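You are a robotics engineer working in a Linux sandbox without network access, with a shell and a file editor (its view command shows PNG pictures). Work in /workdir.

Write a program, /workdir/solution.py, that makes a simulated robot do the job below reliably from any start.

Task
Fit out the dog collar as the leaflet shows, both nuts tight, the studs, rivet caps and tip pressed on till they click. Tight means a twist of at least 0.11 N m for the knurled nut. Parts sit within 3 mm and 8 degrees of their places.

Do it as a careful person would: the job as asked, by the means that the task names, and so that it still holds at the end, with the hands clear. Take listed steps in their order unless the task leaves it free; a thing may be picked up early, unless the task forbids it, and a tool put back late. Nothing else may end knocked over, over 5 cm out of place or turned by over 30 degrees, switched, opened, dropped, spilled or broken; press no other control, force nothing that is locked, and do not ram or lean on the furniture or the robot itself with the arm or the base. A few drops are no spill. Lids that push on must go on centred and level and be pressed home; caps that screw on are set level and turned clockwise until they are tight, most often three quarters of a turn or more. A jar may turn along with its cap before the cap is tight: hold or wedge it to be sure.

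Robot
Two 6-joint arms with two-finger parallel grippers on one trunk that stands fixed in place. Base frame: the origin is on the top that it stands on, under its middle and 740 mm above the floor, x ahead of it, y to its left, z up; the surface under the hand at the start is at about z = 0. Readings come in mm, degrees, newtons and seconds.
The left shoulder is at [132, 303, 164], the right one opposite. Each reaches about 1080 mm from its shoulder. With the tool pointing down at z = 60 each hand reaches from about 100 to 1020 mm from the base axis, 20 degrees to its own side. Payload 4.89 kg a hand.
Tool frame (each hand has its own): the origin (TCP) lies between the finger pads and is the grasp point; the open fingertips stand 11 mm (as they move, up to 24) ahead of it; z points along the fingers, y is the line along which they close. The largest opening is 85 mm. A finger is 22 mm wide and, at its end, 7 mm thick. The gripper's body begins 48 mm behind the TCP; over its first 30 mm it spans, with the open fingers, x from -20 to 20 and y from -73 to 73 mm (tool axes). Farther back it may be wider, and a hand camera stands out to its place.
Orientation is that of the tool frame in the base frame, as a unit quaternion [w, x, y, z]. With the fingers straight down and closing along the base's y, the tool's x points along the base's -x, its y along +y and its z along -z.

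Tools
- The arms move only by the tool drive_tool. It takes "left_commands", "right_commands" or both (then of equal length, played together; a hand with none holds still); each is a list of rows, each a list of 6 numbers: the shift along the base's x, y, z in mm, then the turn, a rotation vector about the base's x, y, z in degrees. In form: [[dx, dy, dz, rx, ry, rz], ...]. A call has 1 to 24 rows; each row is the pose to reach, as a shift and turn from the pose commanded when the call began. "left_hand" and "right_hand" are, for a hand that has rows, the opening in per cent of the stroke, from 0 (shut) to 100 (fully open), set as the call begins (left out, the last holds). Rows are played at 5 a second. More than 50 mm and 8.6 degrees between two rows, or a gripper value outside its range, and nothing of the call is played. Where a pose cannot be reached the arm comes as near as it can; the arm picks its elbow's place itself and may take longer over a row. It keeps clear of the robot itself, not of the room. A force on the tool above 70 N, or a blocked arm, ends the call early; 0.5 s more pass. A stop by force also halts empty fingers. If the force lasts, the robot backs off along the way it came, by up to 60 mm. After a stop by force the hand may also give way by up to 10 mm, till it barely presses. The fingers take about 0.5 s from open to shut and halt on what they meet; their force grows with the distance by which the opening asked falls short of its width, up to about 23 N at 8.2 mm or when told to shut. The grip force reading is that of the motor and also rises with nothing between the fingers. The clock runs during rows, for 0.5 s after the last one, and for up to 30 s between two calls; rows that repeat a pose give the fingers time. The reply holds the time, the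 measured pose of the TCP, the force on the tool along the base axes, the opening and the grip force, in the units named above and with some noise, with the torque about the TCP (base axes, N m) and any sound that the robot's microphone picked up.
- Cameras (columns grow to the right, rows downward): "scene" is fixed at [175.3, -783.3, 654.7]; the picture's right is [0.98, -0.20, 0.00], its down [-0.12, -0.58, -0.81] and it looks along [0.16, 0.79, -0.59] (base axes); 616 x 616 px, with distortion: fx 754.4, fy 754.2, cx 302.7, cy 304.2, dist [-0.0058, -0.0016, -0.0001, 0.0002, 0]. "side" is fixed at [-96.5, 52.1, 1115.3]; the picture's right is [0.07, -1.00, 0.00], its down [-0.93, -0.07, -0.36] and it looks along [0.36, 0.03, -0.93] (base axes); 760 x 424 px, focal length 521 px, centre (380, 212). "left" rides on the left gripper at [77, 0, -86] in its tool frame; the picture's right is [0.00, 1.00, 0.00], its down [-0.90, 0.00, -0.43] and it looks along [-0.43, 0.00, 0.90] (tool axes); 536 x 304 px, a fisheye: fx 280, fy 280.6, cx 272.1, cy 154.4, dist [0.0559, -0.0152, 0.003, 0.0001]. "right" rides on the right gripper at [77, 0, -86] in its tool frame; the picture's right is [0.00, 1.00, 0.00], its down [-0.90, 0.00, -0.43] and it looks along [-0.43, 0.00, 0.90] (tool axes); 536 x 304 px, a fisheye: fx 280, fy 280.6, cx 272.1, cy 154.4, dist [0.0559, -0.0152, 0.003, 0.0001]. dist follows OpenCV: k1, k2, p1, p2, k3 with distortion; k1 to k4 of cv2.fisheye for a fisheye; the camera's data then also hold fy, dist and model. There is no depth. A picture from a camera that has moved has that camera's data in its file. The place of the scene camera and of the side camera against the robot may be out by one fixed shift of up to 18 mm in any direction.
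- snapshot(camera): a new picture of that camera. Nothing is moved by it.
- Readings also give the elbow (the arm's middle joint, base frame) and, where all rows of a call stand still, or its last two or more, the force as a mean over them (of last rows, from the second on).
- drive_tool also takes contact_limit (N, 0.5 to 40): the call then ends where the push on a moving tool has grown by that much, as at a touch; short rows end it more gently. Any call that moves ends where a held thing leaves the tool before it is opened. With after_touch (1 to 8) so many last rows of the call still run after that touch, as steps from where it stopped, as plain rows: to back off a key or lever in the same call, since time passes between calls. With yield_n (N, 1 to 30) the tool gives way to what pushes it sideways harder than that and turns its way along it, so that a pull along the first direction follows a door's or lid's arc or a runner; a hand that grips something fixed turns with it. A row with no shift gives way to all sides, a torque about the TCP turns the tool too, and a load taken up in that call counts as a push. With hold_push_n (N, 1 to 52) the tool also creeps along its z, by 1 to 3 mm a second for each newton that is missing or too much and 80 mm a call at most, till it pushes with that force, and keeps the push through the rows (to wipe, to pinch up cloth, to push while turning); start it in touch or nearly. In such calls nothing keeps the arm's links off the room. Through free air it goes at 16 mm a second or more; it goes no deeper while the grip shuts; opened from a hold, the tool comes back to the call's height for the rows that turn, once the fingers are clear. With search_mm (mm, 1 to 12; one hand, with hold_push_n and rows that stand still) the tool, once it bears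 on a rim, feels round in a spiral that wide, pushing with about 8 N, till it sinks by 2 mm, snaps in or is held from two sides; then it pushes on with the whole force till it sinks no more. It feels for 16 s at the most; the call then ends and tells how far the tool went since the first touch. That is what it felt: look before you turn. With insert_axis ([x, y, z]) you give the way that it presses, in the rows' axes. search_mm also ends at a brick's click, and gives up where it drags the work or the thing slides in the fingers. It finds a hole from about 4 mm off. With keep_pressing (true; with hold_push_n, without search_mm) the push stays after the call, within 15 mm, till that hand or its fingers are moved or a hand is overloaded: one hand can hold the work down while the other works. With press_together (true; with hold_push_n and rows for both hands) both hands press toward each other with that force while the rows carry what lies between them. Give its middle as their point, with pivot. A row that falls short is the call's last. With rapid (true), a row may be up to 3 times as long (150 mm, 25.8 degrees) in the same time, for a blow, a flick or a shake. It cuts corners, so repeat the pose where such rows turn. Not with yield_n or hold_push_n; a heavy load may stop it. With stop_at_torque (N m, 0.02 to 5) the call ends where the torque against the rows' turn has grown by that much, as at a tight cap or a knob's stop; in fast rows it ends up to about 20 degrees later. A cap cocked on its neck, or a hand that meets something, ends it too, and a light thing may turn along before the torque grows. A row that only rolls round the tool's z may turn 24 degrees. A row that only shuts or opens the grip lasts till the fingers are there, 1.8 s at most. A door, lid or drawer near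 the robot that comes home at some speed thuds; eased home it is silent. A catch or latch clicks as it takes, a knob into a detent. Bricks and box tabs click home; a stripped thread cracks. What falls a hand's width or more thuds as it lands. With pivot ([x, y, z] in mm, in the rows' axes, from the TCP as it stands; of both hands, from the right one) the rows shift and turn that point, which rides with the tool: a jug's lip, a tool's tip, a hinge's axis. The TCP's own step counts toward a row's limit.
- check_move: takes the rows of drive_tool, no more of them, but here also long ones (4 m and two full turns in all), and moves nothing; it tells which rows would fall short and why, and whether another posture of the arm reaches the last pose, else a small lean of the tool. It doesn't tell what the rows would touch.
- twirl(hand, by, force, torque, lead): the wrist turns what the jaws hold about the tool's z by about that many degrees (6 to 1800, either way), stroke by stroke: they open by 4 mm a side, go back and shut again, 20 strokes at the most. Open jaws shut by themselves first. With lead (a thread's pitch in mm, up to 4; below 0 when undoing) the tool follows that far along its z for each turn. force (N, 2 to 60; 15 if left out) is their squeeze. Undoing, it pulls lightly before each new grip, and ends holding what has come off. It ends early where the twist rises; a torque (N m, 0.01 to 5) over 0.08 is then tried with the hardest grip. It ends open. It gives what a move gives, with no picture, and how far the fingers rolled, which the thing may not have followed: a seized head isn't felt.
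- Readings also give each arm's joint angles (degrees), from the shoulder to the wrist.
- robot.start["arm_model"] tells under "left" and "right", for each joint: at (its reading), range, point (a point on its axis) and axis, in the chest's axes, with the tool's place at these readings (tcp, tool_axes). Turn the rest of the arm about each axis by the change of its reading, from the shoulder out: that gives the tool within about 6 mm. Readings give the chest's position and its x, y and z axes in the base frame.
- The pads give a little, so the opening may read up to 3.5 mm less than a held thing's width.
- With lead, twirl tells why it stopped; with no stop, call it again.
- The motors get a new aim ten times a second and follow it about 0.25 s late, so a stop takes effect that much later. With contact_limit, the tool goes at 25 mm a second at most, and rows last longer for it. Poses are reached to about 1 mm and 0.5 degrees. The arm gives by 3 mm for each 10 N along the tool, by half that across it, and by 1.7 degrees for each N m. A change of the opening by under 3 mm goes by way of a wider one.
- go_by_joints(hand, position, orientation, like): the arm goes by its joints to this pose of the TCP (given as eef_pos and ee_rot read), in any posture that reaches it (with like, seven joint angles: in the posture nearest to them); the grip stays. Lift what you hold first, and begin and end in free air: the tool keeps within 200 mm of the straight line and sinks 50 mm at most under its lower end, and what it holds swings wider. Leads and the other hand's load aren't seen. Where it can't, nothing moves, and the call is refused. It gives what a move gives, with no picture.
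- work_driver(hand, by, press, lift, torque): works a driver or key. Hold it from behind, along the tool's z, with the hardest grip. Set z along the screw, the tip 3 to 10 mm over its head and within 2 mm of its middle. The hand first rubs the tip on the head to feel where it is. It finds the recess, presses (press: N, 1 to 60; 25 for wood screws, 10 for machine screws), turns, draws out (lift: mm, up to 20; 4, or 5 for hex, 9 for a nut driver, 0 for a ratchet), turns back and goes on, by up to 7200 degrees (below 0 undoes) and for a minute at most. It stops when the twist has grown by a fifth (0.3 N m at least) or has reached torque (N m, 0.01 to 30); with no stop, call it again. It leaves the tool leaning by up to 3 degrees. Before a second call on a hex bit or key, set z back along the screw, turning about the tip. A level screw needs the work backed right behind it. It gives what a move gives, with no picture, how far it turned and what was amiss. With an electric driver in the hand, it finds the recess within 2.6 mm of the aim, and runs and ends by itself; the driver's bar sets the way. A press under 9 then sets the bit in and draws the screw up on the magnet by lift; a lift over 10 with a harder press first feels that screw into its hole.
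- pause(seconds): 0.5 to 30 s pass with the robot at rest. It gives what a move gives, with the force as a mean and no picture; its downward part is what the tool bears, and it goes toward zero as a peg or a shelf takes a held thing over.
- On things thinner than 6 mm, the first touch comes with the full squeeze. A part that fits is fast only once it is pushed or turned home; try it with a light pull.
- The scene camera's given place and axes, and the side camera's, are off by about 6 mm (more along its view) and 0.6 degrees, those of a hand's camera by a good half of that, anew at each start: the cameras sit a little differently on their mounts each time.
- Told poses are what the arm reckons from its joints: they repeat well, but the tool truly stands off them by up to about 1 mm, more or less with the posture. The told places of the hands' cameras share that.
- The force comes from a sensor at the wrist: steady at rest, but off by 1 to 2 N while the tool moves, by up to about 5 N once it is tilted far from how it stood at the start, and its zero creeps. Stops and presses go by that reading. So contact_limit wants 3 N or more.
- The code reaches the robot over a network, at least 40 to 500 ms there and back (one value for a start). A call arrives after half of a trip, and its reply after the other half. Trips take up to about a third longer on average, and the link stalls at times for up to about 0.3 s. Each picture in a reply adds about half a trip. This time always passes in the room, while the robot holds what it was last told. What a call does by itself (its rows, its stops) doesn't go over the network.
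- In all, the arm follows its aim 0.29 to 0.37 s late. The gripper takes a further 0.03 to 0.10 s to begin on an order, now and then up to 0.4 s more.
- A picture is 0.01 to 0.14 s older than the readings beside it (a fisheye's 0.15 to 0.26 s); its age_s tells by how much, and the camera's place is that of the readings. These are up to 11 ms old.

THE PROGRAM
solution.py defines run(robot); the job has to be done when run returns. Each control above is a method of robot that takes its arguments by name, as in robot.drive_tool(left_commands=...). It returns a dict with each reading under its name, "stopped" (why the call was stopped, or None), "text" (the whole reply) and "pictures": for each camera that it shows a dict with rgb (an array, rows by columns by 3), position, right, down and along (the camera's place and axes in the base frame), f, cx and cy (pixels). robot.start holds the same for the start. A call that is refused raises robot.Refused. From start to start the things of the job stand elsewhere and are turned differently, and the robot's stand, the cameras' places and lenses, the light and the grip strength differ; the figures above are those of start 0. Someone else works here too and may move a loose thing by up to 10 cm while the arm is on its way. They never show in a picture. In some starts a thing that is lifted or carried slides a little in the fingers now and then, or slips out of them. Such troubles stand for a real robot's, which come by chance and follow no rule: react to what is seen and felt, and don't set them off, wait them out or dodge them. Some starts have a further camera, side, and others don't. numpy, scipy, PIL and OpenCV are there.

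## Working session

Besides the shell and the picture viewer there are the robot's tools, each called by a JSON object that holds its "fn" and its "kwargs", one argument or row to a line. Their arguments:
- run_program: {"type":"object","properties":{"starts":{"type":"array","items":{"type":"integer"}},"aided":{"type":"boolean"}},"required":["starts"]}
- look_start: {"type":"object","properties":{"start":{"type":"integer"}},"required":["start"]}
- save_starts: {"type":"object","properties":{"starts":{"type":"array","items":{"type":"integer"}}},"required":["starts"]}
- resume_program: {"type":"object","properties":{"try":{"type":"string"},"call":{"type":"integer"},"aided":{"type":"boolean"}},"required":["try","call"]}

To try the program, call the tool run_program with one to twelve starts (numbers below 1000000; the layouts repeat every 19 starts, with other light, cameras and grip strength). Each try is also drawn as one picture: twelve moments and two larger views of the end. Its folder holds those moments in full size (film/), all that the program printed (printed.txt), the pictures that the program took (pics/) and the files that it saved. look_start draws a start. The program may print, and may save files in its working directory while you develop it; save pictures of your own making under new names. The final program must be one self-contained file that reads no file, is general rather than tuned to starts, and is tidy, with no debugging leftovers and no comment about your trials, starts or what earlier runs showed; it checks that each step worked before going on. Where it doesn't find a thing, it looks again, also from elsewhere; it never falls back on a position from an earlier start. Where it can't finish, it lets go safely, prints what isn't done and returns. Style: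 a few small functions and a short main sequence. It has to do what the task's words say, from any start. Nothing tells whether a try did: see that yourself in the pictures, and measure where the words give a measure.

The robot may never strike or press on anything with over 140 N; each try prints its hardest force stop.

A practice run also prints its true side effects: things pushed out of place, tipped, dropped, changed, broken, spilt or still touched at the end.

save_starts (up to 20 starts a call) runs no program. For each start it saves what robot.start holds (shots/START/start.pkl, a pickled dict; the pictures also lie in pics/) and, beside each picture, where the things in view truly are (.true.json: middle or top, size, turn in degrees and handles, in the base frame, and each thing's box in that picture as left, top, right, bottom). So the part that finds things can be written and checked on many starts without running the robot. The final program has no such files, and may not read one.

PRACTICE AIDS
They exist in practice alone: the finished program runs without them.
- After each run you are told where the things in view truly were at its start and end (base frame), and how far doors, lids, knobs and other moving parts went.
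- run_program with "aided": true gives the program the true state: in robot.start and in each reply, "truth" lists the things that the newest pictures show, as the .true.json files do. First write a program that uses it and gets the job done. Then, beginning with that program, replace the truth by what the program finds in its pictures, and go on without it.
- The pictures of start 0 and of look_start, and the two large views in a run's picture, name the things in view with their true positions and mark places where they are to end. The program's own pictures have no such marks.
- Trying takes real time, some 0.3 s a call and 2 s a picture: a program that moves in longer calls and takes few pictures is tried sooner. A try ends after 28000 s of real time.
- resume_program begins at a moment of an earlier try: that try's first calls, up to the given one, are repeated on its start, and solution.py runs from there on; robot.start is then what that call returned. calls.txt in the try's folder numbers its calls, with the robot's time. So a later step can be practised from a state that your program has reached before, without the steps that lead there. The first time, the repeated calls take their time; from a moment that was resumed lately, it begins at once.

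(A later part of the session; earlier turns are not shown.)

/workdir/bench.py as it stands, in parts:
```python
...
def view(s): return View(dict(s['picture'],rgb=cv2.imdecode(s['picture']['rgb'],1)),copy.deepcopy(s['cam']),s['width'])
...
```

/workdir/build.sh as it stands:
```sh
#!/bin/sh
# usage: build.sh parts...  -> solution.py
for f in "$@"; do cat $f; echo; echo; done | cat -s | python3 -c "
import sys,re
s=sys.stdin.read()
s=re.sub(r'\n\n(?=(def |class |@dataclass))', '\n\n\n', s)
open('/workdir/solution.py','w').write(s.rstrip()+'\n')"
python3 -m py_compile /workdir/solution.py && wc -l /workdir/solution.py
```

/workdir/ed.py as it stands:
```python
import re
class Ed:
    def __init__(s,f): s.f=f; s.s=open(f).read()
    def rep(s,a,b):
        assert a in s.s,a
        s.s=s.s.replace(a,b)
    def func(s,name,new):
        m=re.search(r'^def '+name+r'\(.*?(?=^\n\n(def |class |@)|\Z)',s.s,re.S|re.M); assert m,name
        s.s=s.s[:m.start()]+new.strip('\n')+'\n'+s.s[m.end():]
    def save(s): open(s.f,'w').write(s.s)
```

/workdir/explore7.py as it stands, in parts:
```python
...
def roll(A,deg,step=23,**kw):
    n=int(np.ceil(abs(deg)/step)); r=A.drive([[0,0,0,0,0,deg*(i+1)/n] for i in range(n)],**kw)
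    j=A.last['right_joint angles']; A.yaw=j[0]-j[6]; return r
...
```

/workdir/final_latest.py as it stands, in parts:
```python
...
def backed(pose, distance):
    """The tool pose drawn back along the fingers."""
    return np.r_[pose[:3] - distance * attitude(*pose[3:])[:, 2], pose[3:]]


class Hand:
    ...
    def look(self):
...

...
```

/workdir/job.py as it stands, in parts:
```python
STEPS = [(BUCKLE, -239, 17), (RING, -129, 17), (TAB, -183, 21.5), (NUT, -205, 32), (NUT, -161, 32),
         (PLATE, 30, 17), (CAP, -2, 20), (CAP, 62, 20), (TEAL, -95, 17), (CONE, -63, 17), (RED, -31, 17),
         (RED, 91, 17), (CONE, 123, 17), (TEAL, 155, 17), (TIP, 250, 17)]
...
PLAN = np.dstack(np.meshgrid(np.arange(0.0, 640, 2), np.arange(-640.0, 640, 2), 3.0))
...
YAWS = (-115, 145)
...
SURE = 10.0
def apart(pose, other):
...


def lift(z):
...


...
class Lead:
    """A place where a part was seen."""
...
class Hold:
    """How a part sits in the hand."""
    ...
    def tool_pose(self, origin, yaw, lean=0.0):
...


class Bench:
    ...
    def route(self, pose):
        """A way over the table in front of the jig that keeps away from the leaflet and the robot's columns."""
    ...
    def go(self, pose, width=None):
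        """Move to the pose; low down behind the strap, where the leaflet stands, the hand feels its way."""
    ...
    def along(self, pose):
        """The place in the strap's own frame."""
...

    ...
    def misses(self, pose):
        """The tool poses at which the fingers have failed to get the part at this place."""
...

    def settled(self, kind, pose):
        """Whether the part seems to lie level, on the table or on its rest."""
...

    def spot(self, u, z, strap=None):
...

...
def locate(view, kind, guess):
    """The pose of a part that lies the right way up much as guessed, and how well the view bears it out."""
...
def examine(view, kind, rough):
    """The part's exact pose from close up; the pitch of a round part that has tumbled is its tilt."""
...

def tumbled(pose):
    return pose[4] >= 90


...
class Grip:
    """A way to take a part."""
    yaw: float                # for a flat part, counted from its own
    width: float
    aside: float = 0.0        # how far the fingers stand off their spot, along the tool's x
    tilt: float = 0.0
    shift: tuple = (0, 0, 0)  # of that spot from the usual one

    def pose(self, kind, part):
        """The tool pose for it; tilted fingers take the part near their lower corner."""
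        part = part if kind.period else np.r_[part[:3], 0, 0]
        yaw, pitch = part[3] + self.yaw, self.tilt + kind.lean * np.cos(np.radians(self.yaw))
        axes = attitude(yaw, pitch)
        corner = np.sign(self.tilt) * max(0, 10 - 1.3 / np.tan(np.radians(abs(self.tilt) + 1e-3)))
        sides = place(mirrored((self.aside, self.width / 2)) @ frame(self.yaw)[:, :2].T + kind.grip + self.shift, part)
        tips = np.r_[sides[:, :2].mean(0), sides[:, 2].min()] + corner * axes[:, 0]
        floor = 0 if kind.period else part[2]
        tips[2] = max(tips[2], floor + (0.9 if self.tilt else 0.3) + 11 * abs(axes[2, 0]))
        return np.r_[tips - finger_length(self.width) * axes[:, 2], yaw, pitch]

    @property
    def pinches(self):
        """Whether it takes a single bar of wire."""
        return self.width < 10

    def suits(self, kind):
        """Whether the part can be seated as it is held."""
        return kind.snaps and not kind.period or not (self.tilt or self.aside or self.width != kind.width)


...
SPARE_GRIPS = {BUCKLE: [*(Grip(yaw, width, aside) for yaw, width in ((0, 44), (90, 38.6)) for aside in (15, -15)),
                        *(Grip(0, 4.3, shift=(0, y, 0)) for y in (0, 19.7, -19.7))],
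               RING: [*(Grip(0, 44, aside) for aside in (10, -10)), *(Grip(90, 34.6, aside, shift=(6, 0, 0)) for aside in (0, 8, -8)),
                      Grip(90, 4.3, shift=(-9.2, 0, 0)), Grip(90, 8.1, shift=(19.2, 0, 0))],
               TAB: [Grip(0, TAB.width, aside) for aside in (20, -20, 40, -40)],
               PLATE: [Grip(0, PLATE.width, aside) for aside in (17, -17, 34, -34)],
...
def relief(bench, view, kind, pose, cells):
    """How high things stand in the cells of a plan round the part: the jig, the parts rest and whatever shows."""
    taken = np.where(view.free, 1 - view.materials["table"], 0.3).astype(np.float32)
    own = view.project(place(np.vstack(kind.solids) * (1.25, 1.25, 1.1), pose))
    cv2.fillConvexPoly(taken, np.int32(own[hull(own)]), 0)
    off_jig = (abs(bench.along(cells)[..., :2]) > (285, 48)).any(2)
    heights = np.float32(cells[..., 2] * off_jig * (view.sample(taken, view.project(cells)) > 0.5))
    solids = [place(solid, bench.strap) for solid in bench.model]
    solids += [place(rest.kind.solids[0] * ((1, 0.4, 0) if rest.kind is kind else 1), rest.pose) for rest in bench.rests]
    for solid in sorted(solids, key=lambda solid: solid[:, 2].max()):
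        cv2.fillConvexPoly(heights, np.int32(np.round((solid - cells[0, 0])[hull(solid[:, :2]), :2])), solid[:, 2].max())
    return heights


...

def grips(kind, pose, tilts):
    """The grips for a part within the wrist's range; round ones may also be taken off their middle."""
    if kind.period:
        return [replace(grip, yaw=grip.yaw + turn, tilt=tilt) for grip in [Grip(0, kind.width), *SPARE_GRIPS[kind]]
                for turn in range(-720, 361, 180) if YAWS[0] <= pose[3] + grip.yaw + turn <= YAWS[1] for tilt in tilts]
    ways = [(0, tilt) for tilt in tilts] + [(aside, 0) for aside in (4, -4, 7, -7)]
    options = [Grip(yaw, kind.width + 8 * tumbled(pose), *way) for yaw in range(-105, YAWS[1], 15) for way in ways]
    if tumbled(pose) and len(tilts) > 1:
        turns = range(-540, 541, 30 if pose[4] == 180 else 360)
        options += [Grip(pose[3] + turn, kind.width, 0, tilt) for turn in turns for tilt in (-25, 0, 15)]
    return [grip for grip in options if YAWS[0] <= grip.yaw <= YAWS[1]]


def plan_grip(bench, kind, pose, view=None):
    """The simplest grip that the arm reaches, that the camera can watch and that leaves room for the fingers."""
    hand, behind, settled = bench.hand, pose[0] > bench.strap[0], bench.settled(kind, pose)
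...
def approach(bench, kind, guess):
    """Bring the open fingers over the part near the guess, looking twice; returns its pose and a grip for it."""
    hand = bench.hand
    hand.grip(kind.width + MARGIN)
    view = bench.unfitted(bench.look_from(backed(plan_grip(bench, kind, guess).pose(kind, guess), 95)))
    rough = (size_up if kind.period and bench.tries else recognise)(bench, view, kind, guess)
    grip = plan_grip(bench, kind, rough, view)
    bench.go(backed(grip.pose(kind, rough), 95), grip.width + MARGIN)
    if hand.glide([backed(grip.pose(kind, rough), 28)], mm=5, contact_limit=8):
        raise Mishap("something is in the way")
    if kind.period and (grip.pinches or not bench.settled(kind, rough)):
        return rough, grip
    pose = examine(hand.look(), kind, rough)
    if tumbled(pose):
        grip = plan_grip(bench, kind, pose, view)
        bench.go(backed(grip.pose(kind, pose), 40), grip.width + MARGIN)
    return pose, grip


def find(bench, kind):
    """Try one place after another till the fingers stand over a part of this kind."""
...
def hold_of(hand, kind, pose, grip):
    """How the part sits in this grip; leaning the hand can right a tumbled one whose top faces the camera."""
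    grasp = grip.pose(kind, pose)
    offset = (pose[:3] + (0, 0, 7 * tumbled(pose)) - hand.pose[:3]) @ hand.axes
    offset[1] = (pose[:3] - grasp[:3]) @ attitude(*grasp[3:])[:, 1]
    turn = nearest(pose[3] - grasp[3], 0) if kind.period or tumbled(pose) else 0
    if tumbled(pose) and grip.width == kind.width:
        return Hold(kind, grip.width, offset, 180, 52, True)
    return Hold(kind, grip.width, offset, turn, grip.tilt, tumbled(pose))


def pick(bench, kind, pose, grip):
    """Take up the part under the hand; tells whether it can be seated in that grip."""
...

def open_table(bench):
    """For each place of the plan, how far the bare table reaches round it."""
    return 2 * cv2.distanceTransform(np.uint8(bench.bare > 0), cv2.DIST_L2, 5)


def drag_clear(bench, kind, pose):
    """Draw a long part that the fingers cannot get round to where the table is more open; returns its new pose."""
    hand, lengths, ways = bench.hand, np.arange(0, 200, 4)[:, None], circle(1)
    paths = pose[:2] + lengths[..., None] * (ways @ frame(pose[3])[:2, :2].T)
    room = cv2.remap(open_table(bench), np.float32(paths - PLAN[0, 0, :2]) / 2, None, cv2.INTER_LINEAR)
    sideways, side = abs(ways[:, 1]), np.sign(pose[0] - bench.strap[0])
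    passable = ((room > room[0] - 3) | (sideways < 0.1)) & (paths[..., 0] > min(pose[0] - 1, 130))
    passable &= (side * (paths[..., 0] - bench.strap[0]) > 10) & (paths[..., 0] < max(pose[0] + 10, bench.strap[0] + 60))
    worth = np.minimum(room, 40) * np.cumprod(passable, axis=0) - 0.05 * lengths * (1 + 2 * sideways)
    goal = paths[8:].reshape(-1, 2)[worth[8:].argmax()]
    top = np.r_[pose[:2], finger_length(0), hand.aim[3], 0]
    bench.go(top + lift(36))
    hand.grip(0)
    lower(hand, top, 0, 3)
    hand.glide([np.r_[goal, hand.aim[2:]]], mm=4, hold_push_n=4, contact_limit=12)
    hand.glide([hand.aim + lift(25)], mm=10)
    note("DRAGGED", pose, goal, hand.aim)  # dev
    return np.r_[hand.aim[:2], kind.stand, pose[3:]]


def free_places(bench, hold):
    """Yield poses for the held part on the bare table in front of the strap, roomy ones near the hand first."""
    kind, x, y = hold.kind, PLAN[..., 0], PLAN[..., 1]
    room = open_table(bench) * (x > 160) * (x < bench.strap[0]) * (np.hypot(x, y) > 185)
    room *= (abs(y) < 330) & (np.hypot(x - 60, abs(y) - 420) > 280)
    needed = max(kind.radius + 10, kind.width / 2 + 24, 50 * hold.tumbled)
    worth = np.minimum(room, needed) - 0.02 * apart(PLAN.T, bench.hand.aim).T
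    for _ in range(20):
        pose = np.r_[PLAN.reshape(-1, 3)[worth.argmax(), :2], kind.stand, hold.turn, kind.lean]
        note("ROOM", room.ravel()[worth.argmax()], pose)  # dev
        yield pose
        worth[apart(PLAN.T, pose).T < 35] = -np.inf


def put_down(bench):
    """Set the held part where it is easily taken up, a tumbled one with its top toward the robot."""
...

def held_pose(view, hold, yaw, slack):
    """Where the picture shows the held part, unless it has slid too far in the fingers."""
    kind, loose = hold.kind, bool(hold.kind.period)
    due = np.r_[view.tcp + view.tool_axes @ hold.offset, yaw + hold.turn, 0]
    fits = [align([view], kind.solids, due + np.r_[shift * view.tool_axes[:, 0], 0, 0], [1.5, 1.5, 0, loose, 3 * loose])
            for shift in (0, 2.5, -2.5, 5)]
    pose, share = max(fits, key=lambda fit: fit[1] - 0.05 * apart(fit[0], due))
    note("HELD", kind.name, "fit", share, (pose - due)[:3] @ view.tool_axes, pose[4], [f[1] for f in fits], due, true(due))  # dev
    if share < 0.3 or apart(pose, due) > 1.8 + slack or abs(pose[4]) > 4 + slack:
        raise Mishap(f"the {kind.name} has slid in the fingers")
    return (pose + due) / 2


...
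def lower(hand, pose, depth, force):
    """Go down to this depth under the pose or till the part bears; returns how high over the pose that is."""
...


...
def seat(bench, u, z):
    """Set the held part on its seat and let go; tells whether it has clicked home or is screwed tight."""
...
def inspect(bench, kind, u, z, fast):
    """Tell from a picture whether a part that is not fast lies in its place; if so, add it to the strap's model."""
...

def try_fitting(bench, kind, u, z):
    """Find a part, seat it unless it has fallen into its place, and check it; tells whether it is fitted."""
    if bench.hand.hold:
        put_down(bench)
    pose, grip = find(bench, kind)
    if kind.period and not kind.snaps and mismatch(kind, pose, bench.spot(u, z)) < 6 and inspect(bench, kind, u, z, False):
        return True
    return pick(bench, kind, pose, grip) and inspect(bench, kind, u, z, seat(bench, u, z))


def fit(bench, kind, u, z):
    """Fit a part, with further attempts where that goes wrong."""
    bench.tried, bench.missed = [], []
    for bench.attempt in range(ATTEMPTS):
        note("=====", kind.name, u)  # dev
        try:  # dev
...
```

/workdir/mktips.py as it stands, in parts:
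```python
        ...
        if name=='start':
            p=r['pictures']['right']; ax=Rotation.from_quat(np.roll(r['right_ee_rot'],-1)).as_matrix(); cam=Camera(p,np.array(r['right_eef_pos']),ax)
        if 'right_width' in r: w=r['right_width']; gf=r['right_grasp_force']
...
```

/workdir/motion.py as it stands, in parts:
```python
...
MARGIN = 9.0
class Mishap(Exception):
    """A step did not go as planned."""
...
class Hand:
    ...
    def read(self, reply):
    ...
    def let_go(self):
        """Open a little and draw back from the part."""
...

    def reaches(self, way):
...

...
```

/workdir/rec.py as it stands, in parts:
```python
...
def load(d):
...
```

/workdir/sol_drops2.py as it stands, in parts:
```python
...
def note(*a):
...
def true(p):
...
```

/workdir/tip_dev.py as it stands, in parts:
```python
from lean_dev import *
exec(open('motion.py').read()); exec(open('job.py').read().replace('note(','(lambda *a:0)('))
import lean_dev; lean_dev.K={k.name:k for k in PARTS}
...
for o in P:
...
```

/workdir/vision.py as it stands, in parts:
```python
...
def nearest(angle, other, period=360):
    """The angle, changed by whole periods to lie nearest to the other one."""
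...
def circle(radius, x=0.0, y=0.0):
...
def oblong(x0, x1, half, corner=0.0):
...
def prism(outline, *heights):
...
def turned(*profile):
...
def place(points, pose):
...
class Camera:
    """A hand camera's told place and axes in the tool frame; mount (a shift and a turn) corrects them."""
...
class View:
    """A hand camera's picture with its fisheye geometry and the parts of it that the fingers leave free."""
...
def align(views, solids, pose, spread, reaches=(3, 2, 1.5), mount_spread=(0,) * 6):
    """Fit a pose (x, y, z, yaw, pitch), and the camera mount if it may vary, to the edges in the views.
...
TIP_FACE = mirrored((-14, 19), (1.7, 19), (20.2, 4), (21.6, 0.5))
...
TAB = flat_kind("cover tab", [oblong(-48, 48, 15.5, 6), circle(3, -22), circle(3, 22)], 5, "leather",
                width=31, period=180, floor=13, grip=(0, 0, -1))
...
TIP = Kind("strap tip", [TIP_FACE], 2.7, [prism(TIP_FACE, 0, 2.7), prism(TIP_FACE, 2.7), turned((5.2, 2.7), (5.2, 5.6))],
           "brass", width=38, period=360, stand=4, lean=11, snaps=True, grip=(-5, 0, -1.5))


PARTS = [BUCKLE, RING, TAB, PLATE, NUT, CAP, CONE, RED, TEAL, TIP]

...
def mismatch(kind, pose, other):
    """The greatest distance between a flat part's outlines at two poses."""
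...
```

```bash
cd /workdir && python3 tip_dev.py; python3 - <<'E'
import pickle
P=pickle.load(open('tips.pkl','rb'))
print([(o['run'],o['t']['tilt'],o['t']['centre'][2]) for o in P if o['t']['tilt']>90])
E
for k in "cover tab" "name plate" "buckle" "lead ring"; do cat runs/03[0-5]_*/log.txt runs/02[6-8]_*/log.txt| grep "^SEATED $k" | sed "s/SEATED $k//" | awk '{print $2}' | sort -n | tr '\n' ' ' | cut -c1-400; echo; done; sed -n 1,40p lean_dev.py; cat rec.py
```

```text
normal 274
  share [0.56 0.61 0.7  0.78 0.89 0.94 0.99]
  fs [0.32 0.34 0.37 0.41 0.48 0.55 0.61]
  diff [-0.59 -0.48 -0.42 -0.37 -0.31 -0.2  -0.11]
  dome [0.27 0.36 0.48 0.63 0.73 0.99 1.  ]
  hole [0.04 0.12 0.4  0.6  0.8  0.93 0.97]
  hd [-0.82 -0.57 -0.26  0.02  0.17  0.32  0.48]
  pitch [ 7.08  8.46 10.08 10.73 11.33 13.5  15.32]
flipped 55
  share [0.28 0.31 0.35 0.37 0.4  0.5  0.74]
  fs [0.53 0.54 0.58 0.6  0.64 0.7  0.77]
  diff [-0.04  0.16  0.2   0.23  0.26  0.29  0.31]
  dome [0.01 0.01 0.03 0.05 0.11 0.23 0.33]
  hole [0.62 0.67 0.9  0.94 0.97 0.98 0.98]
  hd [0.33 0.48 0.81 0.89 0.93 0.97 0.97]
  pitch [-1.36 -0.99  7.47  8.9   9.94 11.53 13.6 ]
[('028_start203', 180, 6.0), ('028_start203', 180, 6.0), ('028_start203', 180, 6.0), ('028_start203', 180, 6.0), ('028_start203', 180, 6.0), ('028_start203', 180, 6.0), ('028_start208', 180, 6.0), ('030_start209', 180, 6.0), ('030_start209', 180, 6.0), ('030_start209', 180, 6.0), ('030_start209', 180, 6.0), ('030_start209', 180, 6.0), ('030_start209', 180, 6.0), ('030_start209', 180, 6.0), ('030_start209', 180, 6.0), ('031_start210', 180, 6.0), ('031_start210', 180, 6.0), ('031_start210', 180, 6.0), ('031_start210', 180, 6.0), ('031_start210', 180, 6.0), ('031_start210', 180, 6.0), ('031_start210', 180, 6.0), ('033_start43', 180, 6.0), ('033_start43',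 180, 6.0), ('033_start43', 180, 6.0), ('033_start43', 180, 6.0), ('033_start43', 180, 6.0), ('033_start43', 180, 6.0), ('033_start43', 180, 6.0), ('033_start43', 180, 6.0), ('033_start43', 180, 6.0), ('033_start43', 180, 6.0), ('035_start212', 180, 6.0), ('035_start212', 180, 6.0), ('035_start212', 180, 6.0), ('035_start212', 180, 6.0), ('035_start212', 180, 6.0), ('035_start212', 180, 6.0), ('035_start212', 180, 6.0), ('035_start241', 180, 6.0), ('035_start241', 180, 6.0), ('035_start241', 180, 6.0), ('035_start241', 180, 6.0), ('035_start241', 180, 6.0), ('035_start241', 180, 6.0), ('035_start241', 180, 6.0), ('035_start241', 180, 6.0), ('035_start241', 180, 6.0), ('035_start241', 180, 6.0), ('035_start241', 180, 6.0), ('035_start241', 180, 6.0), ('035_start241', 180, 6.0), ('035_start241', 180, 6.0), ('035_start241', 180, 6.0), ('035_start246', 180, 6.0)]
0.26 0.46 0.6 0.6 0.65 0.65 0.67 0.68 0.69 0.7 0.71 0.71 0.71 0.71 0.72 0.72 0.73 0.73 0.75 0.75 0.75 0.76 0.76 0.76 0.78 0.78 0.78 0.79 0.8 0.81 0.81 0.81 0.82 0.82 0.82 0.83 0.83 0.83 0.83 0.84 0.84 0.85 0.86 0.86 0.87 0.87 0.87 

0.76 0.84 0.85 0.85 0.85 0.85 0.85 0.85 0.86 0.86 0.86 0.87 0.87 0.88 0.88 0.88 0.88 0.88 0.88 0.89 0.89 0.89 0.89 0.89 0.89 0.9 0.9 0.9 0.9 0.9 0.9 0.9 0.9 0.91 0.91 0.91 0.91 0.91 0.91 0.91 0.92 0.92 0.93 0.94 

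0.3 0.73 0.73 0.77 0.77 0.79 0.8 0.81 0.81 0.81 0.81 0.81 0.81 0.82 0.82 0.83 0.83 0.83 0.83 0.83 0.84 0.84 0.85 0.86 0.86 0.86 0.86 0.86 0.87 0.87 0.87 0.87 0.88 0.88 0.88 0.89 0.89 0.89 0.9 0.9 0.9 0.9 0.91 0.91 0.91 0.91 0.92 0.92 0.92 

0.67 0.69 0.74 0.75 0.76 0.77 0.78 0.78 0.8 0.8 0.8 0.81 0.81 0.81 0.82 0.82 0.82 0.82 0.83 0.83 0.84 0.84 0.84 0.84 0.84 0.85 0.85 0.85 0.85 0.85 0.86 0.86 0.86 0.87 0.87 0.88 0.88 0.88 0.88 0.88 0.89 0.89 0.89 0.89 0.89 0.89 0.9 0.9 

import pickle,sys,time,numpy as np,cv2
src=open('vision.py').read()
src=src.replace("def evidence(view, kind, places, rest):","def evidence(view, kind, places, rest, level=True):").replace("    outer = table if rest == kind.stand else (1 - inner) * (1 - 0.5 * table)","    outer = 1 - inner if not level else table if rest == kind.stand else (1 - inner) * (1 - 0.5 * table)")
exec(open("vision.py").read())
K={k.name:k for k in PARTS}
def mk(o):
    cam=Camera.__new__(Camera); cam.place,cam.axes,cam.mount=o['cam']
    return [View({**v['pic'],'rgb':cv2.imdecode(v['pic']['rgb'],1)},cam,v['w']) for v in o['views']]
def ax(p): return Rotation.from_euler("ZYX",p[3:],degrees=True).as_matrix()
def draw(view,kind,p,label):
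    im=cv2.resize(view.rgb[:,:,::-1],None,fx=2,fy=2,interpolation=cv2.INTER_CUBIC)
    for o in kind.face:
        q=view.project(prism(o[hull(o)],kind.level)@ax(p).T+p[:3])*2+.5
        cv2.polylines(im,[np.int32(q*16)],True,(255,0,255),1,cv2.LINE_AA,4)
    c=np.int32(view.project(p[:3])*2); im=cv2.getRectSubPix(im,(250,250),(float(c[0]),float(c[1])))
    cv2.putText(im,label,(2,11),0,.38,(255,255,0)); return im
if __name__=='__main__':
    P=pickle.load(open(sys.argv[1],'rb')); S=[o for o in P if o['base']>55 and o['t']['tilt']<90][int(sys.argv[2]):int(sys.argv[3])]
    rng=np.random.default_rng(1); ims=[]; t0=time.time()
    for n,o in enumerate(S):
        t=o['t']; kind=K[t['name']]; V=mk(o); g=np.r_[np.array(t['centre'][:2])+rng.normal(size=2)*5,13,0,0]
        s,p=leaning(V,kind,g); A=ax(p)
        c=p[:3]+A@{'strap tip':(3.8,0,2),'lead ring':(0,0,2.5)}.get(kind.name,(0,0,kind.level/2 if kind.colour!='wire' else 2.5))
        tilt=np.degrees(np.arccos(A[2,2])); e=c-t['centre']; dy=nearest(p[3]-t['yaw'],0,kind.period)
        print(n,o['run'][:3],t['name'].split()[-1],f"s{s:.2f} t{t['tilt']}/{tilt:.0f} e",e.round(1),f"yaw{dy:.0f}",'BAD' if abs(e).max()>3 or abs(tilt-t['tilt'])>7 else '')
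        ims.append(draw(V[0],kind,p,f"{n} s{s:.2f} t{t['tilt']}/{tilt:.0f}"))
    print('s each',(time.time()-t0)/len(S))
    ims+= [ims[0]*0]*(-len(ims)%6); cv2.imwrite('v/a.png',np.vstack([np.hstack(ims[i:i+6]) for i in range(0,len(ims),6)]))
import pickle,cv2,numpy as np,glob
def load(d):
    if '/' not in str(d): d=sorted(glob.glob(f'runs/*_start{d}'))[-1]
    out=[]; f=open(d+'/rec.pkl','rb')
    while True:
        try: n,kw,r=pickle.load(f)
        except (EOFError,pickle.UnpicklingError): break
        for p in r['pictures'].values(): p['rgb']=cv2.imdecode(p['rgb'],1)
        out.append((n,kw,r))
    return out
def pics(d):
    return [dict(list(r['pictures'].values())[0],truth=r.get('truth'),call=i,side=kw['camera']) for i,(n,kw,r) in enumerate(load(d)) if n=='snapshot']
def sheet(ims,out='v/a.png',cols=3,scale=1,rot=True,labels=None):
    ims=[cv2.resize(np.ascontiguousarray(i[::-1,::-1] if rot else i),None,fx=scale,fy=scale,interpolation=cv2.INTER_CUBIC) for i in ims]
    h=max(i.shape[0] for i in ims); w=max(i.shape[1] for i in ims)
    W=np.zeros((h*((len(ims)+cols-1)//cols),w*cols,3),np.uint8)
    for k,i in enumerate(ims):
        if i.ndim==2: i=np.dstack([i]*3)
        cv2.putText(i,str(labels[k] if labels else k),(3,12),0,.45,(255,255,0)); W[k//cols*h:k//cols*h+i.shape[0],k%cols*w:k%cols*w+i.shape[1]]=i
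    cv2.imwrite(out,W[...,::-1])
```

```bash
cd /workdir && cat > t_empty.py <<'E'
import glob,pickle,numpy as np,cv2
exec(open('vision.py').read()); exec(open('motion.py').read()); exec(open('job.py').read().replace('note(','(lambda *a:0)('))
R={}
for d in sorted(glob.glob('runs/03[0-5]_*')+glob.glob('runs/02[68]_*')):
    try: L=open(d+'/log.txt').read().split('\n'); f=open(d+'/rec.pkl','rb')
    except: continue
    c=[l for l in L if l.startswith('CALIB')]
    if len(c)!=1: continue
    mount=np.array(eval(c[-1][c[-1].rindex('['):])); strap=np.array(eval(c[-1][6:c[-1].index(']')+1])); n=-1
    while n<12:
        name,kw,r=pickle.load(f)
        if name=='start':
            p=r['pictures']['right']; ax=Rotation.from_quat(np.roll(r['right_ee_rot'],-1)).as_matrix(); cam=Camera(p,np.array(r['right_eef_pos']),ax); cam.mount[:]=mount
        if name!='snapshot': continue
        n+=1
        if n<10: continue
        p=r['pictures']['right']; v=View({**p,'rgb':cv2.imdecode(p['rgb'],1)},cam,85)
        for kind,u,z in STEPS[:3]:
            due=np.r_[place(np.array([u,0,z]),strap),strap[3],0]
            pose,share=locate(v,kind,due) if kind.colour=='wire' else align([v],kind.solids,due,[1.5,1.5,0,2,0],(4,3,2,1.5))
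            R.setdefault((kind.name,n),[]).append(share*(apart(pose,due)<2.5))
for k in sorted(R): print(k,np.percentile(R[k],[0,50,90,100]).round(2))
E
python3 t_empty.py
```

```text
('buckle', 10) [0. 0. 0. 0.]
('buckle', 11) [0. 0. 0. 0.]
('buckle', 12) [0. 0. 0. 0.]
('cover tab', 10) [0.28 0.41 0.47 0.53]
('cover tab', 11) [0.43 0.57 0.61 0.65]
('cover tab', 12) [0.44 0.55 0.61 0.66]
('lead ring', 10) [0. 0. 0. 0.]
('lead ring', 11) [0. 0. 0. 0.]
('lead ring', 12) [0. 0. 0. 0.]
```

```bash
cd /workdir && cat > e5.py <<'E'
from ed import Ed
v=Ed('vision.py')
v.rep('''snaps=True, grip=(-5, 0, -1.5))


PARTS''','''snaps=True, grip=(-5, 0, -1.5))
TIP_UPSIDE_DOWN = [prism(TIP_FACE, 2.9, 5.6), prism(TIP_FACE, 5.6), turned((2.4, 5.6)),
                   *[prism(oblong(-14, 1.7, 0.9) + (0, y), 5.6, 12) for y in (-18.1, 18.1)]]
PARTS''')
v.save()
j=Ed('job.py')
j.rep('''def tumbled(pose):''','''def tip_side(view, rough):
    """The rough pose of the tip, or a tumbled one if it lies on the table upside down."""
    upright, share = locate(view, TIP, np.r_[rough[:2], TIP.stand, rough[3], TIP.lean])
    fits = [align([view], TIP_UPSIDE_DOWN, np.r_[upright[:2] + shift * view.tool_axes[:2, 0], 0, upright[3], 0], [2, 2, 0, 4, 3])
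            for shift in (0, -2, 2)]
    pose, flipped = max(fits, key=lambda fit: fit[1])
    note("SIDE", share, flipped, pose, true(pose))  # dev
    return np.r_[pose[:3], pose[3] + 180, 180] if flipped > max(share - 0.07, 0.47) else rough


def tumbled(pose):''')
j.rep('''    shift: tuple = (0, 0, 0)  # of that spot from the usual one
''','''    shift: tuple = (0, 0, 0)  # of that spot from the usual one
    righting: float = 0.0     # the tilt at which a tumbled part is let go to right it
''')
j.func('grips','''
def grips(kind, pose, tilts):
    """The grips for a part within the wrist's range; round ones may also be taken off their middle."""
    if kind.period:
        options = [replace(grip, yaw=grip.yaw + turn, tilt=tilt) for grip in [Grip(0, kind.width), *SPARE_GRIPS[kind]]
                   for turn in range(-720, 361, 180) for tilt in tilts]
        righting = [Grip(turn, kind.width, 0, -22, righting=78) for turn in range(-900, 541, 360)]
    else:
        ways = [(0, tilt) for tilt in tilts] + [(aside, 0) for aside in (4, -4, 7, -7)]
        options = [Grip(yaw, kind.width + 8 * tumbled(pose), *way) for yaw in range(-105, YAWS[1], 15) for way in ways]
        turns = range(-540, 541, 30 if pose[4] == 180 else 360)
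        righting = [Grip(pose[3] + turn, kind.width, 0, tilt, righting=52) for turn in turns for tilt in (-25, 0, 15)]
    options += righting * (tumbled(pose) and len(tilts) > 1)
    return [grip for grip in options if YAWS[0] <= grip.yaw + pose[3] * bool(kind.period) <= YAWS[1]]
''')
j.rep('''    if kind.period and (grip.pinches or not bench.settled(kind, rough)):
        return rough, grip
    pose = examine(hand.look(), kind, rough)
''','''    pose = tip_side(hand.look(), rough) if kind is TIP and bench.attempt else rough
    if not kind.period or bench.settled(kind, pose) and not grip.pinches:
        pose = examine(hand.look(), kind, rough)
''')
j.rep('''    if tumbled(pose) and grip.width == kind.width:
        return Hold(kind, grip.width, offset, 180, 52, True)
''','''    if grip.righting:
        return Hold(kind, grip.width, offset, 180, grip.righting, True)
''')
j.rep('''    solids += [place(rest.kind.solids[0] * ((1, 0.4, 0) if rest.kind is kind else 1), rest.pose) for rest in bench.rests]
''','''    for rest in bench.rests:
        still_there = PARTS.index(rest.kind) > PARTS.index(kind)
        solids.append(place(rest.kind.solids[0] if still_there else np.clip(rest.kind.solids[0], (-35, -9, 0), (35, 9, 0)), rest.pose))
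''')
j.func('open_table','''
def open_table(bench):
    """For each place of the plan, how far the bare table reaches round it."""
    bare = bench.bare > 0
    for lead in bench.leads:
        bare &= (apart(PLAN.T, lead.pose).T > 8) | (lead.score < lead.kind.least)
    return 2 * cv2.distanceTransform(np.uint8(bare), cv2.DIST_L2, 5)
''')
j.rep('''    hand, lengths, ways = bench.hand, np.arange(0, 200, 4)[:, None], circle(1)
''','''    on_rest = pose[2] > 3 and bench.along(pose)[1] < -65
    hand, lengths, ways = bench.hand, np.arange(0, 36 if on_rest else 200, 4)[:, None], circle(1)
''')
j.rep('''    room = open_table(bench) * (x > 160) * (x < bench.strap[0]) * (np.hypot(x, y) > 185)
''','''    room = open_table(bench) * (x > 160) * (x < (230 if hold.level > 50 else bench.strap[0])) * (np.hypot(x, y) > 185)
''')
j.rep('''    worth = np.minimum(room, needed) - 0.02 * apart(PLAN.T, bench.hand.aim).T
''','''    worth = np.minimum(room, needed) - 0.02 * apart(PLAN.T, bench.hand.aim).T
    worth -= 4 * sum(apart(PLAN.T, guess).T < 35 for guess in bench.tried)
''')
j.func('try_fitting','''
def try_fitting(bench, kind, u, z):
    """Find a part and seat it, unless it has fallen into its place; the tab does not show there and is felt for."""
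    hand, due = bench.hand, bench.spot(u, z)
    if hand.hold:
        put_down(bench)
    if kind is TAB and apart(hand.pose, due) < 15 and not bench.misses(due):
        pose, grip = due, plan_grip(bench, kind, due)
        bench.go(backed(grip.pose(kind, pose), 28), grip.width + MARGIN)
    else:
        pose, grip = find(bench, kind)
        if kind.period and not kind.snaps and mismatch(kind, pose, due) < 6 and inspect(bench, kind, u, z, False):
            return True
    return pick(bench, kind, pose, grip) and inspect(bench, kind, u, z, seat(bench, u, z))
''')
j.s=j.s.replace('\n\n\n\n\ndef held_pose','\n\n\ndef held_pose')
j.save()
E
python3 e5.py && grep -n "def put_down" -A18 job.py
```

```text
569:def put_down(bench):
570-    """Set the held part where it is easily taken up, a tumbled one with its top toward the robot."""
571-    hand, hold, kind = bench.hand, bench.hand.hold, bench.hand.hold.kind
572-    yaw = np.clip(nearest(180 - hold.turn, 15), *YAWS) * hold.tumbled
573-    for part in free_places(bench, hold):
574-        pose = hold.tool_pose(part + lift(7 * hold.tumbled), yaw, kind.lean)
575-        with suppress(Mishap):
576-            if hand.reaches(bench.route(pose)) and plan_grip(bench, kind, part).suits(kind):
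577-                break
578-    bench.go(pose + lift(22))
579-    depth = 2 if hold.tumbled else 12
580-    if lower(hand, pose, depth, 3) > 4:
581-        lower(hand, pose, depth, 3)
582-    hand.let_go()
583-    bench.leads.append(Lead(SURE, kind, part))
584-
585-
586-
587-def held_pose(view, hold, yaw, slack):
```

```bash
cd /workdir && cat > e6.py <<'E'
from ed import Ed
j=Ed('job.py')
j.func('put_down','''
def put_down(bench):
    """Set the held part where it is easily taken up, a tumbled one with its top toward the robot."""
    hand, hold, kind = bench.hand, bench.hand.hold, bench.hand.hold.kind
    yaw = np.clip(nearest(180 - hold.turn, 15), *YAWS) * hold.tumbled
    stays_tumbled = hold.tumbled and hold.level < 50
    for part in free_places(bench, hold):
        pose = hold.tool_pose(part + lift(7 * hold.tumbled), yaw, kind.lean)
        with suppress(Mishap):
            next_grip = plan_grip(bench, kind, np.r_[part[:2], 0, yaw + hold.turn, 140] if stays_tumbled else part)
            if (next_grip.righting if stays_tumbled else next_grip.suits(kind)) and hand.reaches(bench.route(pose)):
                break
    bench.go(pose + lift(22))
    depth = 2 if hold.tumbled else 12
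    if lower(hand, pose, depth, 3) > 4:
        lower(hand, pose, depth, 3)
    hand.let_go()
    bench.leads.append(Lead(SURE, kind, part))
''')
j.save()
E
python3 e6.py
cat > flipt.py <<'E'
STEPS = STEPS[-1:]
_aim = aim_at_seat
_n = [0]
def aim_at_seat(bench, u, z):
    _n[0] += 1
    hand = bench.hand; hold = hand.hold
    if _n[0] == 1:
        put_down(bench); raise Mishap("put down on purpose")
    return _aim(bench, u, z)
_side = tip_side
def tip_side(view, rough):
    pose = _side(view, rough)
    T = [t for t in REC.truth if t['name'] == 'strap tip']
    if T and T[0]['tilt'] > 90: _n.append(1)
    if len(_n) == 1 and T:
        note("PRETEND", true(rough)); return np.r_[rough[:2], 0, rough[3] + 180, 180]
    return pose
E
./build.sh vision.py motion.py job.py flipt.py debug.py
```

```text
1353 /workdir/solution.py
```

{"fn": "run_program", "kwargs": {
  "starts": [1,2,3,4],
  "aided": true
}}

```text
start 1: the program ran to its end; ended at 75 s after 31 calls; force stops 0; side effects: none; picture: runs/036_start1/film.png
truly, at the start (base frame, mm): buckle middle [178.0, 252.0, 16.0], turned -83.0 degrees; lead ring middle [185.0, 188.0, 16.0], turned -83.0 degrees; cover tab middle [222.0, 114.0, 16.0], turned -83.0 degrees; name plate middle [167.0, 107.0, 15.0], turned -83.0 degrees; knurled nut middle [409.0, 20.0, 5.0], turned -71.0 degrees; rivet cap middle [467.0, 152.0, 5.0], turned 19.0 degrees; knurled nut middle [280.0, 38.0, 5.0], turned -177.0 degrees; rivet cap middle [434.0, 192.0, 5.0], turned 159.0 degrees; stone stud middle [277.0, -6.0, 7.0], turned 71.0 degrees; cone stud middle [183.0, -62.0, 9.0], turned 38.0 degrees; stone stud middle [227.0, -139.0, 7.0], turned -173.0 degrees; stone stud middle [467.0, 19.0, 7.0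], turned 36.0 degrees; cone stud middle [152.0, -292.0, 9.0], turned -23.0 degrees; stone stud middle [397.0, -81.0, 7.0], turned 162.0 degrees; strap tip middle [262.0, -320.0, 5.0], turned 1.0 degrees; leaflet middle [533.0, -274.0, 133.0], turned -89.0 degrees
truly, at the end (base frame, mm): buckle middle [178.0, 252.0, 16.0], turned -83.0 degrees; lead ring middle [185.0, 188.0, 16.0], turned -83.0 degrees; cover tab middle [222.0, 114.0, 16.0], turned -83.0 degrees; name plate middle [167.0, 107.0, 15.0], turned -83.0 degrees; knurled nut middle [409.0, 20.0, 5.0], turned -71.0 degrees; rivet cap middle [467.0, 152.0, 5.0], turned 19.0 degrees; knurled nut middle [280.0, 38.0, 5.0], turned -177.0 degrees; rivet cap middle [434.0, 192.0, 5.0], turned 159.0 degrees; stone stud middle [277.0, -6.0, 7.0], turned 71.0 degrees; cone stud middle [183.0, -62.0, 9.0], turned 38.0 degrees; stone stud middle [227.0, -139.0, 7.0], turned -173.0 degrees; stone stud middle [467.0, 19.0, 7.0], turned 36.0 degrees; cone stud middle [152.0, -292.0, 9.0], turned -23.0 degrees; stone stud middle [397.0, -81.0, 7.0], turned 162.0 degrees; strap tip middle [262.0, -320.0, 5.0], turned 1.0 degrees; collar strap middle [345.0, 48.0, 22.0], turned -90.0 degrees
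nch, kind, guess)  # dev
  File "solution.py", line 993, in approach
    view = bench.unfitted(bench.look_from(backed(plan_grip(bench, kind, guess).pose(kind, guess), 95)))
                                                 ~~~~~~~~~^^^^^^^^^^^^^^^^^^^^
  File "solution.py", line 978, in plan_grip
    options = grips(kind, pose, (0,) if behind else (0, 15, 25, 35, 45))
  File "solution.py", line 962, in grips
    options += righting * (tumbled(pose) and len(tilts) > 1)
               ~~~~~~~~~^~~~~~~~~~~~~~~~~~~~~~~~~~~~~~~~~~~~
TypeError: can't multiply sequence by non-int of type 'numpy.bool'

real 83 from 09:19:55

start 2: the program ran to its end; ended at 86 s after 32 calls; force stops 0; side effects: none; picture: runs/036_start2/film.png
truly, at the start (base frame, mm): buckle middle [280.0, 205.0, 16.0], turned -105.0 degrees; lead ring middle [263.0, 143.0, 16.0], turned -105.0 degrees; cover tab middle [269.0, 61.0, 16.0], turned -105.0 degrees; name plate middle [215.0, 75.0, 15.0], turned -105.0 degrees; knurled nut middle [516.0, 44.0, 5.0], turned 174.0 degrees; rivet cap middle [495.0, -77.0, 5.0], turned 171.0 degrees; knurled nut middle [311.0, -66.0, 5.0], turned 137.0 degrees; rivet cap middle [317.0, -139.0, 5.0], turned -93.0 degrees; stone stud middle [497.0, -10.0, 7.0], turned 116.0 degrees; cone stud middle [255.0, -124.0, 9.0], turned 169.0 degrees; stone stud middle [296.0, -430.0, 7.0], turned -58.0 degrees; stone stud middle [220.0, -31.0, 7.0], turned 95.0 degrees; cone stud middle [253.0, -55.0, 9.0], turned -44.0 degrees; stone stud middle [171.0, -360.0, 7.0], turned 15.0 degrees; strap tip middle [323.0, -37.0, 5.0], turned -149.0 degrees; leaflet middle [567.0, -381.0, 133.0], turned -89.0 degrees
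truly, at the end (base frame, mm): buckle middle [280.0, 205.0, 16.0], turned -105.0 degrees; lead ring middle [263.0, 143.0, 16.0], turned -105.0 degrees; cover tab middle [269.0, 61.0, 16.0], turned -105.0 degrees; name plate middle [215.0, 75.0, 15.0], turned -105.0 degrees; knurled nut middle [516.0, 44.0, 5.0], turned 174.0 degrees; rivet cap middle [495.0, -77.0, 5.0], turned 171.0 degrees; knurled nut middle [311.0, -66.0, 5.0], turned 137.0 degrees; rivet cap middle [317.0, -139.0, 5.0], turned -93.0 degrees; stone stud middle [497.0, -10.0, 7.0], turned 116.0 degrees; cone stud middle [255.0, -124.0, 9.0], turned 169.0 degrees; stone stud middle [296.0, -430.0, 7.0], turned -58.0 degrees; stone stud middle [220.0, -31.0, 7.0], turned 95.0 degrees; cone stud middle [253.0, -55.0, 9.0], turned -44.0 degrees; stone stud middle [171.0, -360.0, 7.0], turned 15.0 degrees; strap tip middle [323.0, -37.0, 5.0], turned -149.0 degrees; collar strap middle [395.0, -52.0, 22.0], turned -90.0 degrees
nch, kind, guess)  # dev
  File "solution.py", line 993, in approach
    view = bench.unfitted(bench.look_from(backed(plan_grip(bench, kind, guess).pose(kind, guess), 95)))
                                                 ~~~~~~~~~^^^^^^^^^^^^^^^^^^^^
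  File "solution.py", line 978, in plan_grip
    options = grips(kind, pose, (0,) if behind else (0, 15, 25, 35, 45))
  File "solution.py", line 962, in grips
    options += righting * (tumbled(pose) and len(tilts) > 1)
               ~~~~~~~~~^~~~~~~~~~~~~~~~~~~~~~~~~~~~~~~~~~~~
TypeError: can't multiply sequence by non-int of type 'numpy.bool'

real 87 from 09:19:56

start 3: the program ran to its end; ended at 70 s after 32 calls; force stops 0; side effects: none; picture: runs/036_start3/film.png
truly, at the start (base frame, mm): buckle middle [275.0, 302.0, 16.0], turned -90.0 degrees; lead ring middle [275.0, 238.0, 16.0], turned -90.0 degrees; cover tab middle [303.0, 160.0, 16.0], turned -90.0 degrees; name plate middle [247.0, 160.0, 15.0], turned -90.0 degrees; knurled nut middle [472.0, 63.0, 5.0], turned -121.0 degrees; rivet cap middle [112.0, -34.0, 5.0], turned -141.0 degrees; knurled nut middle [310.0, 52.0, 5.0], turned -92.0 degrees; rivet cap middle [169.0, 354.0, 5.0], turned -133.0 degrees; stone stud middle [273.0, -139.0, 7.0], turned 95.0 degrees; cone stud middle [340.0, -336.0, 9.0], turned 19.0 degrees; stone stud middle [487.0, -2.0, 7.0], turned -14.0 degrees; stone stud middle [449.0, -25.0, 7.0], turned -78.0 degrees; cone stud middle [184.0, 64.0, 9.0], turned -71.0 degrees; stone stud middle [219.0, 74.0, 7.0], turned -28.0 degrees; strap tip middle [174.0, -238.0, 5.0], turned 64.0 degrees; leaflet middle [581.0, -283.0, 133.0], turned -83.0 degrees
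truly, at the end (base frame, mm): buckle middle [275.0, 302.0, 16.0], turned -90.0 degrees; lead ring middle [275.0, 238.0, 16.0], turned -90.0 degrees; cover tab middle [303.0, 160.0, 16.0], turned -90.0 degrees; name plate middle [247.0, 160.0, 15.0], turned -90.0 degrees; knurled nut middle [472.0, 63.0, 5.0], turned -121.0 degrees; rivet cap middle [112.0, -34.0, 5.0], turned -141.0 degrees; knurled nut middle [310.0, 52.0, 5.0], turned -92.0 degrees; rivet cap middle [169.0, 354.0, 5.0], turned -133.0 degrees; stone stud middle [273.0, -139.0, 7.0], turned 95.0 degrees; cone stud middle [340.0, -336.0, 9.0], turned 19.0 degrees; stone stud middle [487.0, -2.0, 7.0], turned -14.0 degrees; stone stud middle [449.0, -25.0, 7.0], turned -78.0 degrees; cone stud middle [184.0, 64.0, 9.0], turned -71.0 degrees; stone stud middle [219.0, 74.0, 7.0], turned -28.0 degrees; strap tip middle [174.0, -238.0, 5.0], turned 64.0 degrees; collar strap middle [395.0, 48.0, 22.0], turned -90.0 degrees
nch, kind, guess)  # dev
  File "solution.py", line 993, in approach
    view = bench.unfitted(bench.look_from(backed(plan_grip(bench, kind, guess).pose(kind, guess), 95)))
                                                 ~~~~~~~~~^^^^^^^^^^^^^^^^^^^^
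  File "solution.py", line 978, in plan_grip
    options = grips(kind, pose, (0,) if behind else (0, 15, 25, 35, 45))
  File "solution.py", line 962, in grips
    options += righting * (tumbled(pose) and len(tilts) > 1)
               ~~~~~~~~~^~~~~~~~~~~~~~~~~~~~~~~~~~~~~~~~~~~~
TypeError: can't multiply sequence by non-int of type 'numpy.bool'

real 83 from 09:19:57

start 4: the program ran to its end; ended at 79 s after 32 calls; force stops 0; side effects: none; picture: runs/036_start4/film.png
truly, at the start (base frame, mm): buckle middle [260.0, 152.0, 16.0], turned -89.0 degrees; lead ring middle [261.0, 88.0, 16.0], turned -89.0 degrees; cover tab middle [291.0, 11.0, 16.0], turned -89.0 degrees; name plate middle [235.0, 10.0, 15.0], turned -89.0 degrees; knurled nut middle [440.0, 215.0, 5.0], turned -37.0 degrees; rivet cap middle [464.0, 14.0, 5.0], turned 30.0 degrees; knurled nut middle [482.0, 176.0, 5.0], turned -59.0 degrees; rivet cap middle [231.0, -286.0, 5.0], turned 69.0 degrees; stone stud middle [486.0, -177.0, 7.0], turned -104.0 degrees; cone stud middle [137.0, -148.0, 9.0], turned 71.0 degrees; stone stud middle [195.0, -432.0, 7.0], turned -45.0 degrees; stone stud middle [232.0, -216.0, 7.0], turned 66.0 degrees; cone stud middle [140.0, -202.0, 9.0], turned 3.0 degrees; stone stud middle [226.0, -173.0, 7.0], turned -115.0 degrees; strap tip middle [279.0, -134.0, 5.0], turned 96.0 degrees; leaflet middle [615.0, -460.0, 133.0], turned -90.0 degrees
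truly, at the end (base frame, mm): buckle middle [260.0, 152.0, 16.0], turned -89.0 degrees; lead ring middle [261.0, 88.0, 16.0], turned -89.0 degrees; cover tab middle [291.0, 11.0, 16.0], turned -89.0 degrees; name plate middle [235.0, 10.0, 15.0], turned -89.0 degrees; knurled nut middle [440.0, 215.0, 5.0], turned -37.0 degrees; rivet cap middle [464.0, 14.0, 5.0], turned 30.0 degrees; knurled nut middle [482.0, 176.0, 5.0], turned -59.0 degrees; rivet cap middle [231.0, -286.0, 5.0], turned 69.0 degrees; stone stud middle [486.0, -177.0, 7.0], turned -104.0 degrees; cone stud middle [137.0, -148.0, 9.0], turned 71.0 degrees; stone stud middle [195.0, -432.0, 7.0], turned -45.0 degrees; stone stud middle [232.0, -216.0, 7.0], turned 66.0 degrees; cone stud middle [140.0, -202.0, 9.0], turned 3.0 degrees; stone stud middle [226.0, -173.0, 7.0], turned -115.0 degrees; strap tip middle [279.0, -134.0, 5.0], turned 96.0 degrees; collar strap middle [395.0, -152.0, 22.0], turned -90.0 degrees
nch, kind, guess)  # dev
  File "solution.py", line 993, in approach
    view = bench.unfitted(bench.look_from(backed(plan_grip(bench, kind, guess).pose(kind, guess), 95)))
                                                 ~~~~~~~~~^^^^^^^^^^^^^^^^^^^^
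  File "solution.py", line 978, in plan_grip
    options = grips(kind, pose, (0,) if behind else (0, 15, 25, 35, 45))
  File "solution.py", line 962, in grips
    options += righting * (tumbled(pose) and len(tilts) > 1)
               ~~~~~~~~~^~~~~~~~~~~~~~~~~~~~~~~~~~~~~~~~~~~~
TypeError: can't multiply sequence by non-int of type 'numpy.bool'

real 89 from 09:19:56
```

```bash
cd /workdir && python3 - <<'E'
from ed import Ed
j=Ed('job.py')
j.rep('''    options += righting * (tumbled(pose) and len(tilts) > 1)
''','''    if tumbled(pose) and len(tilts) > 1:
        options += righting
''')
j.save()
E
./build.sh vision.py motion.py job.py flipt.py debug.py
```

```text
1354 /workdir/solution.py
```

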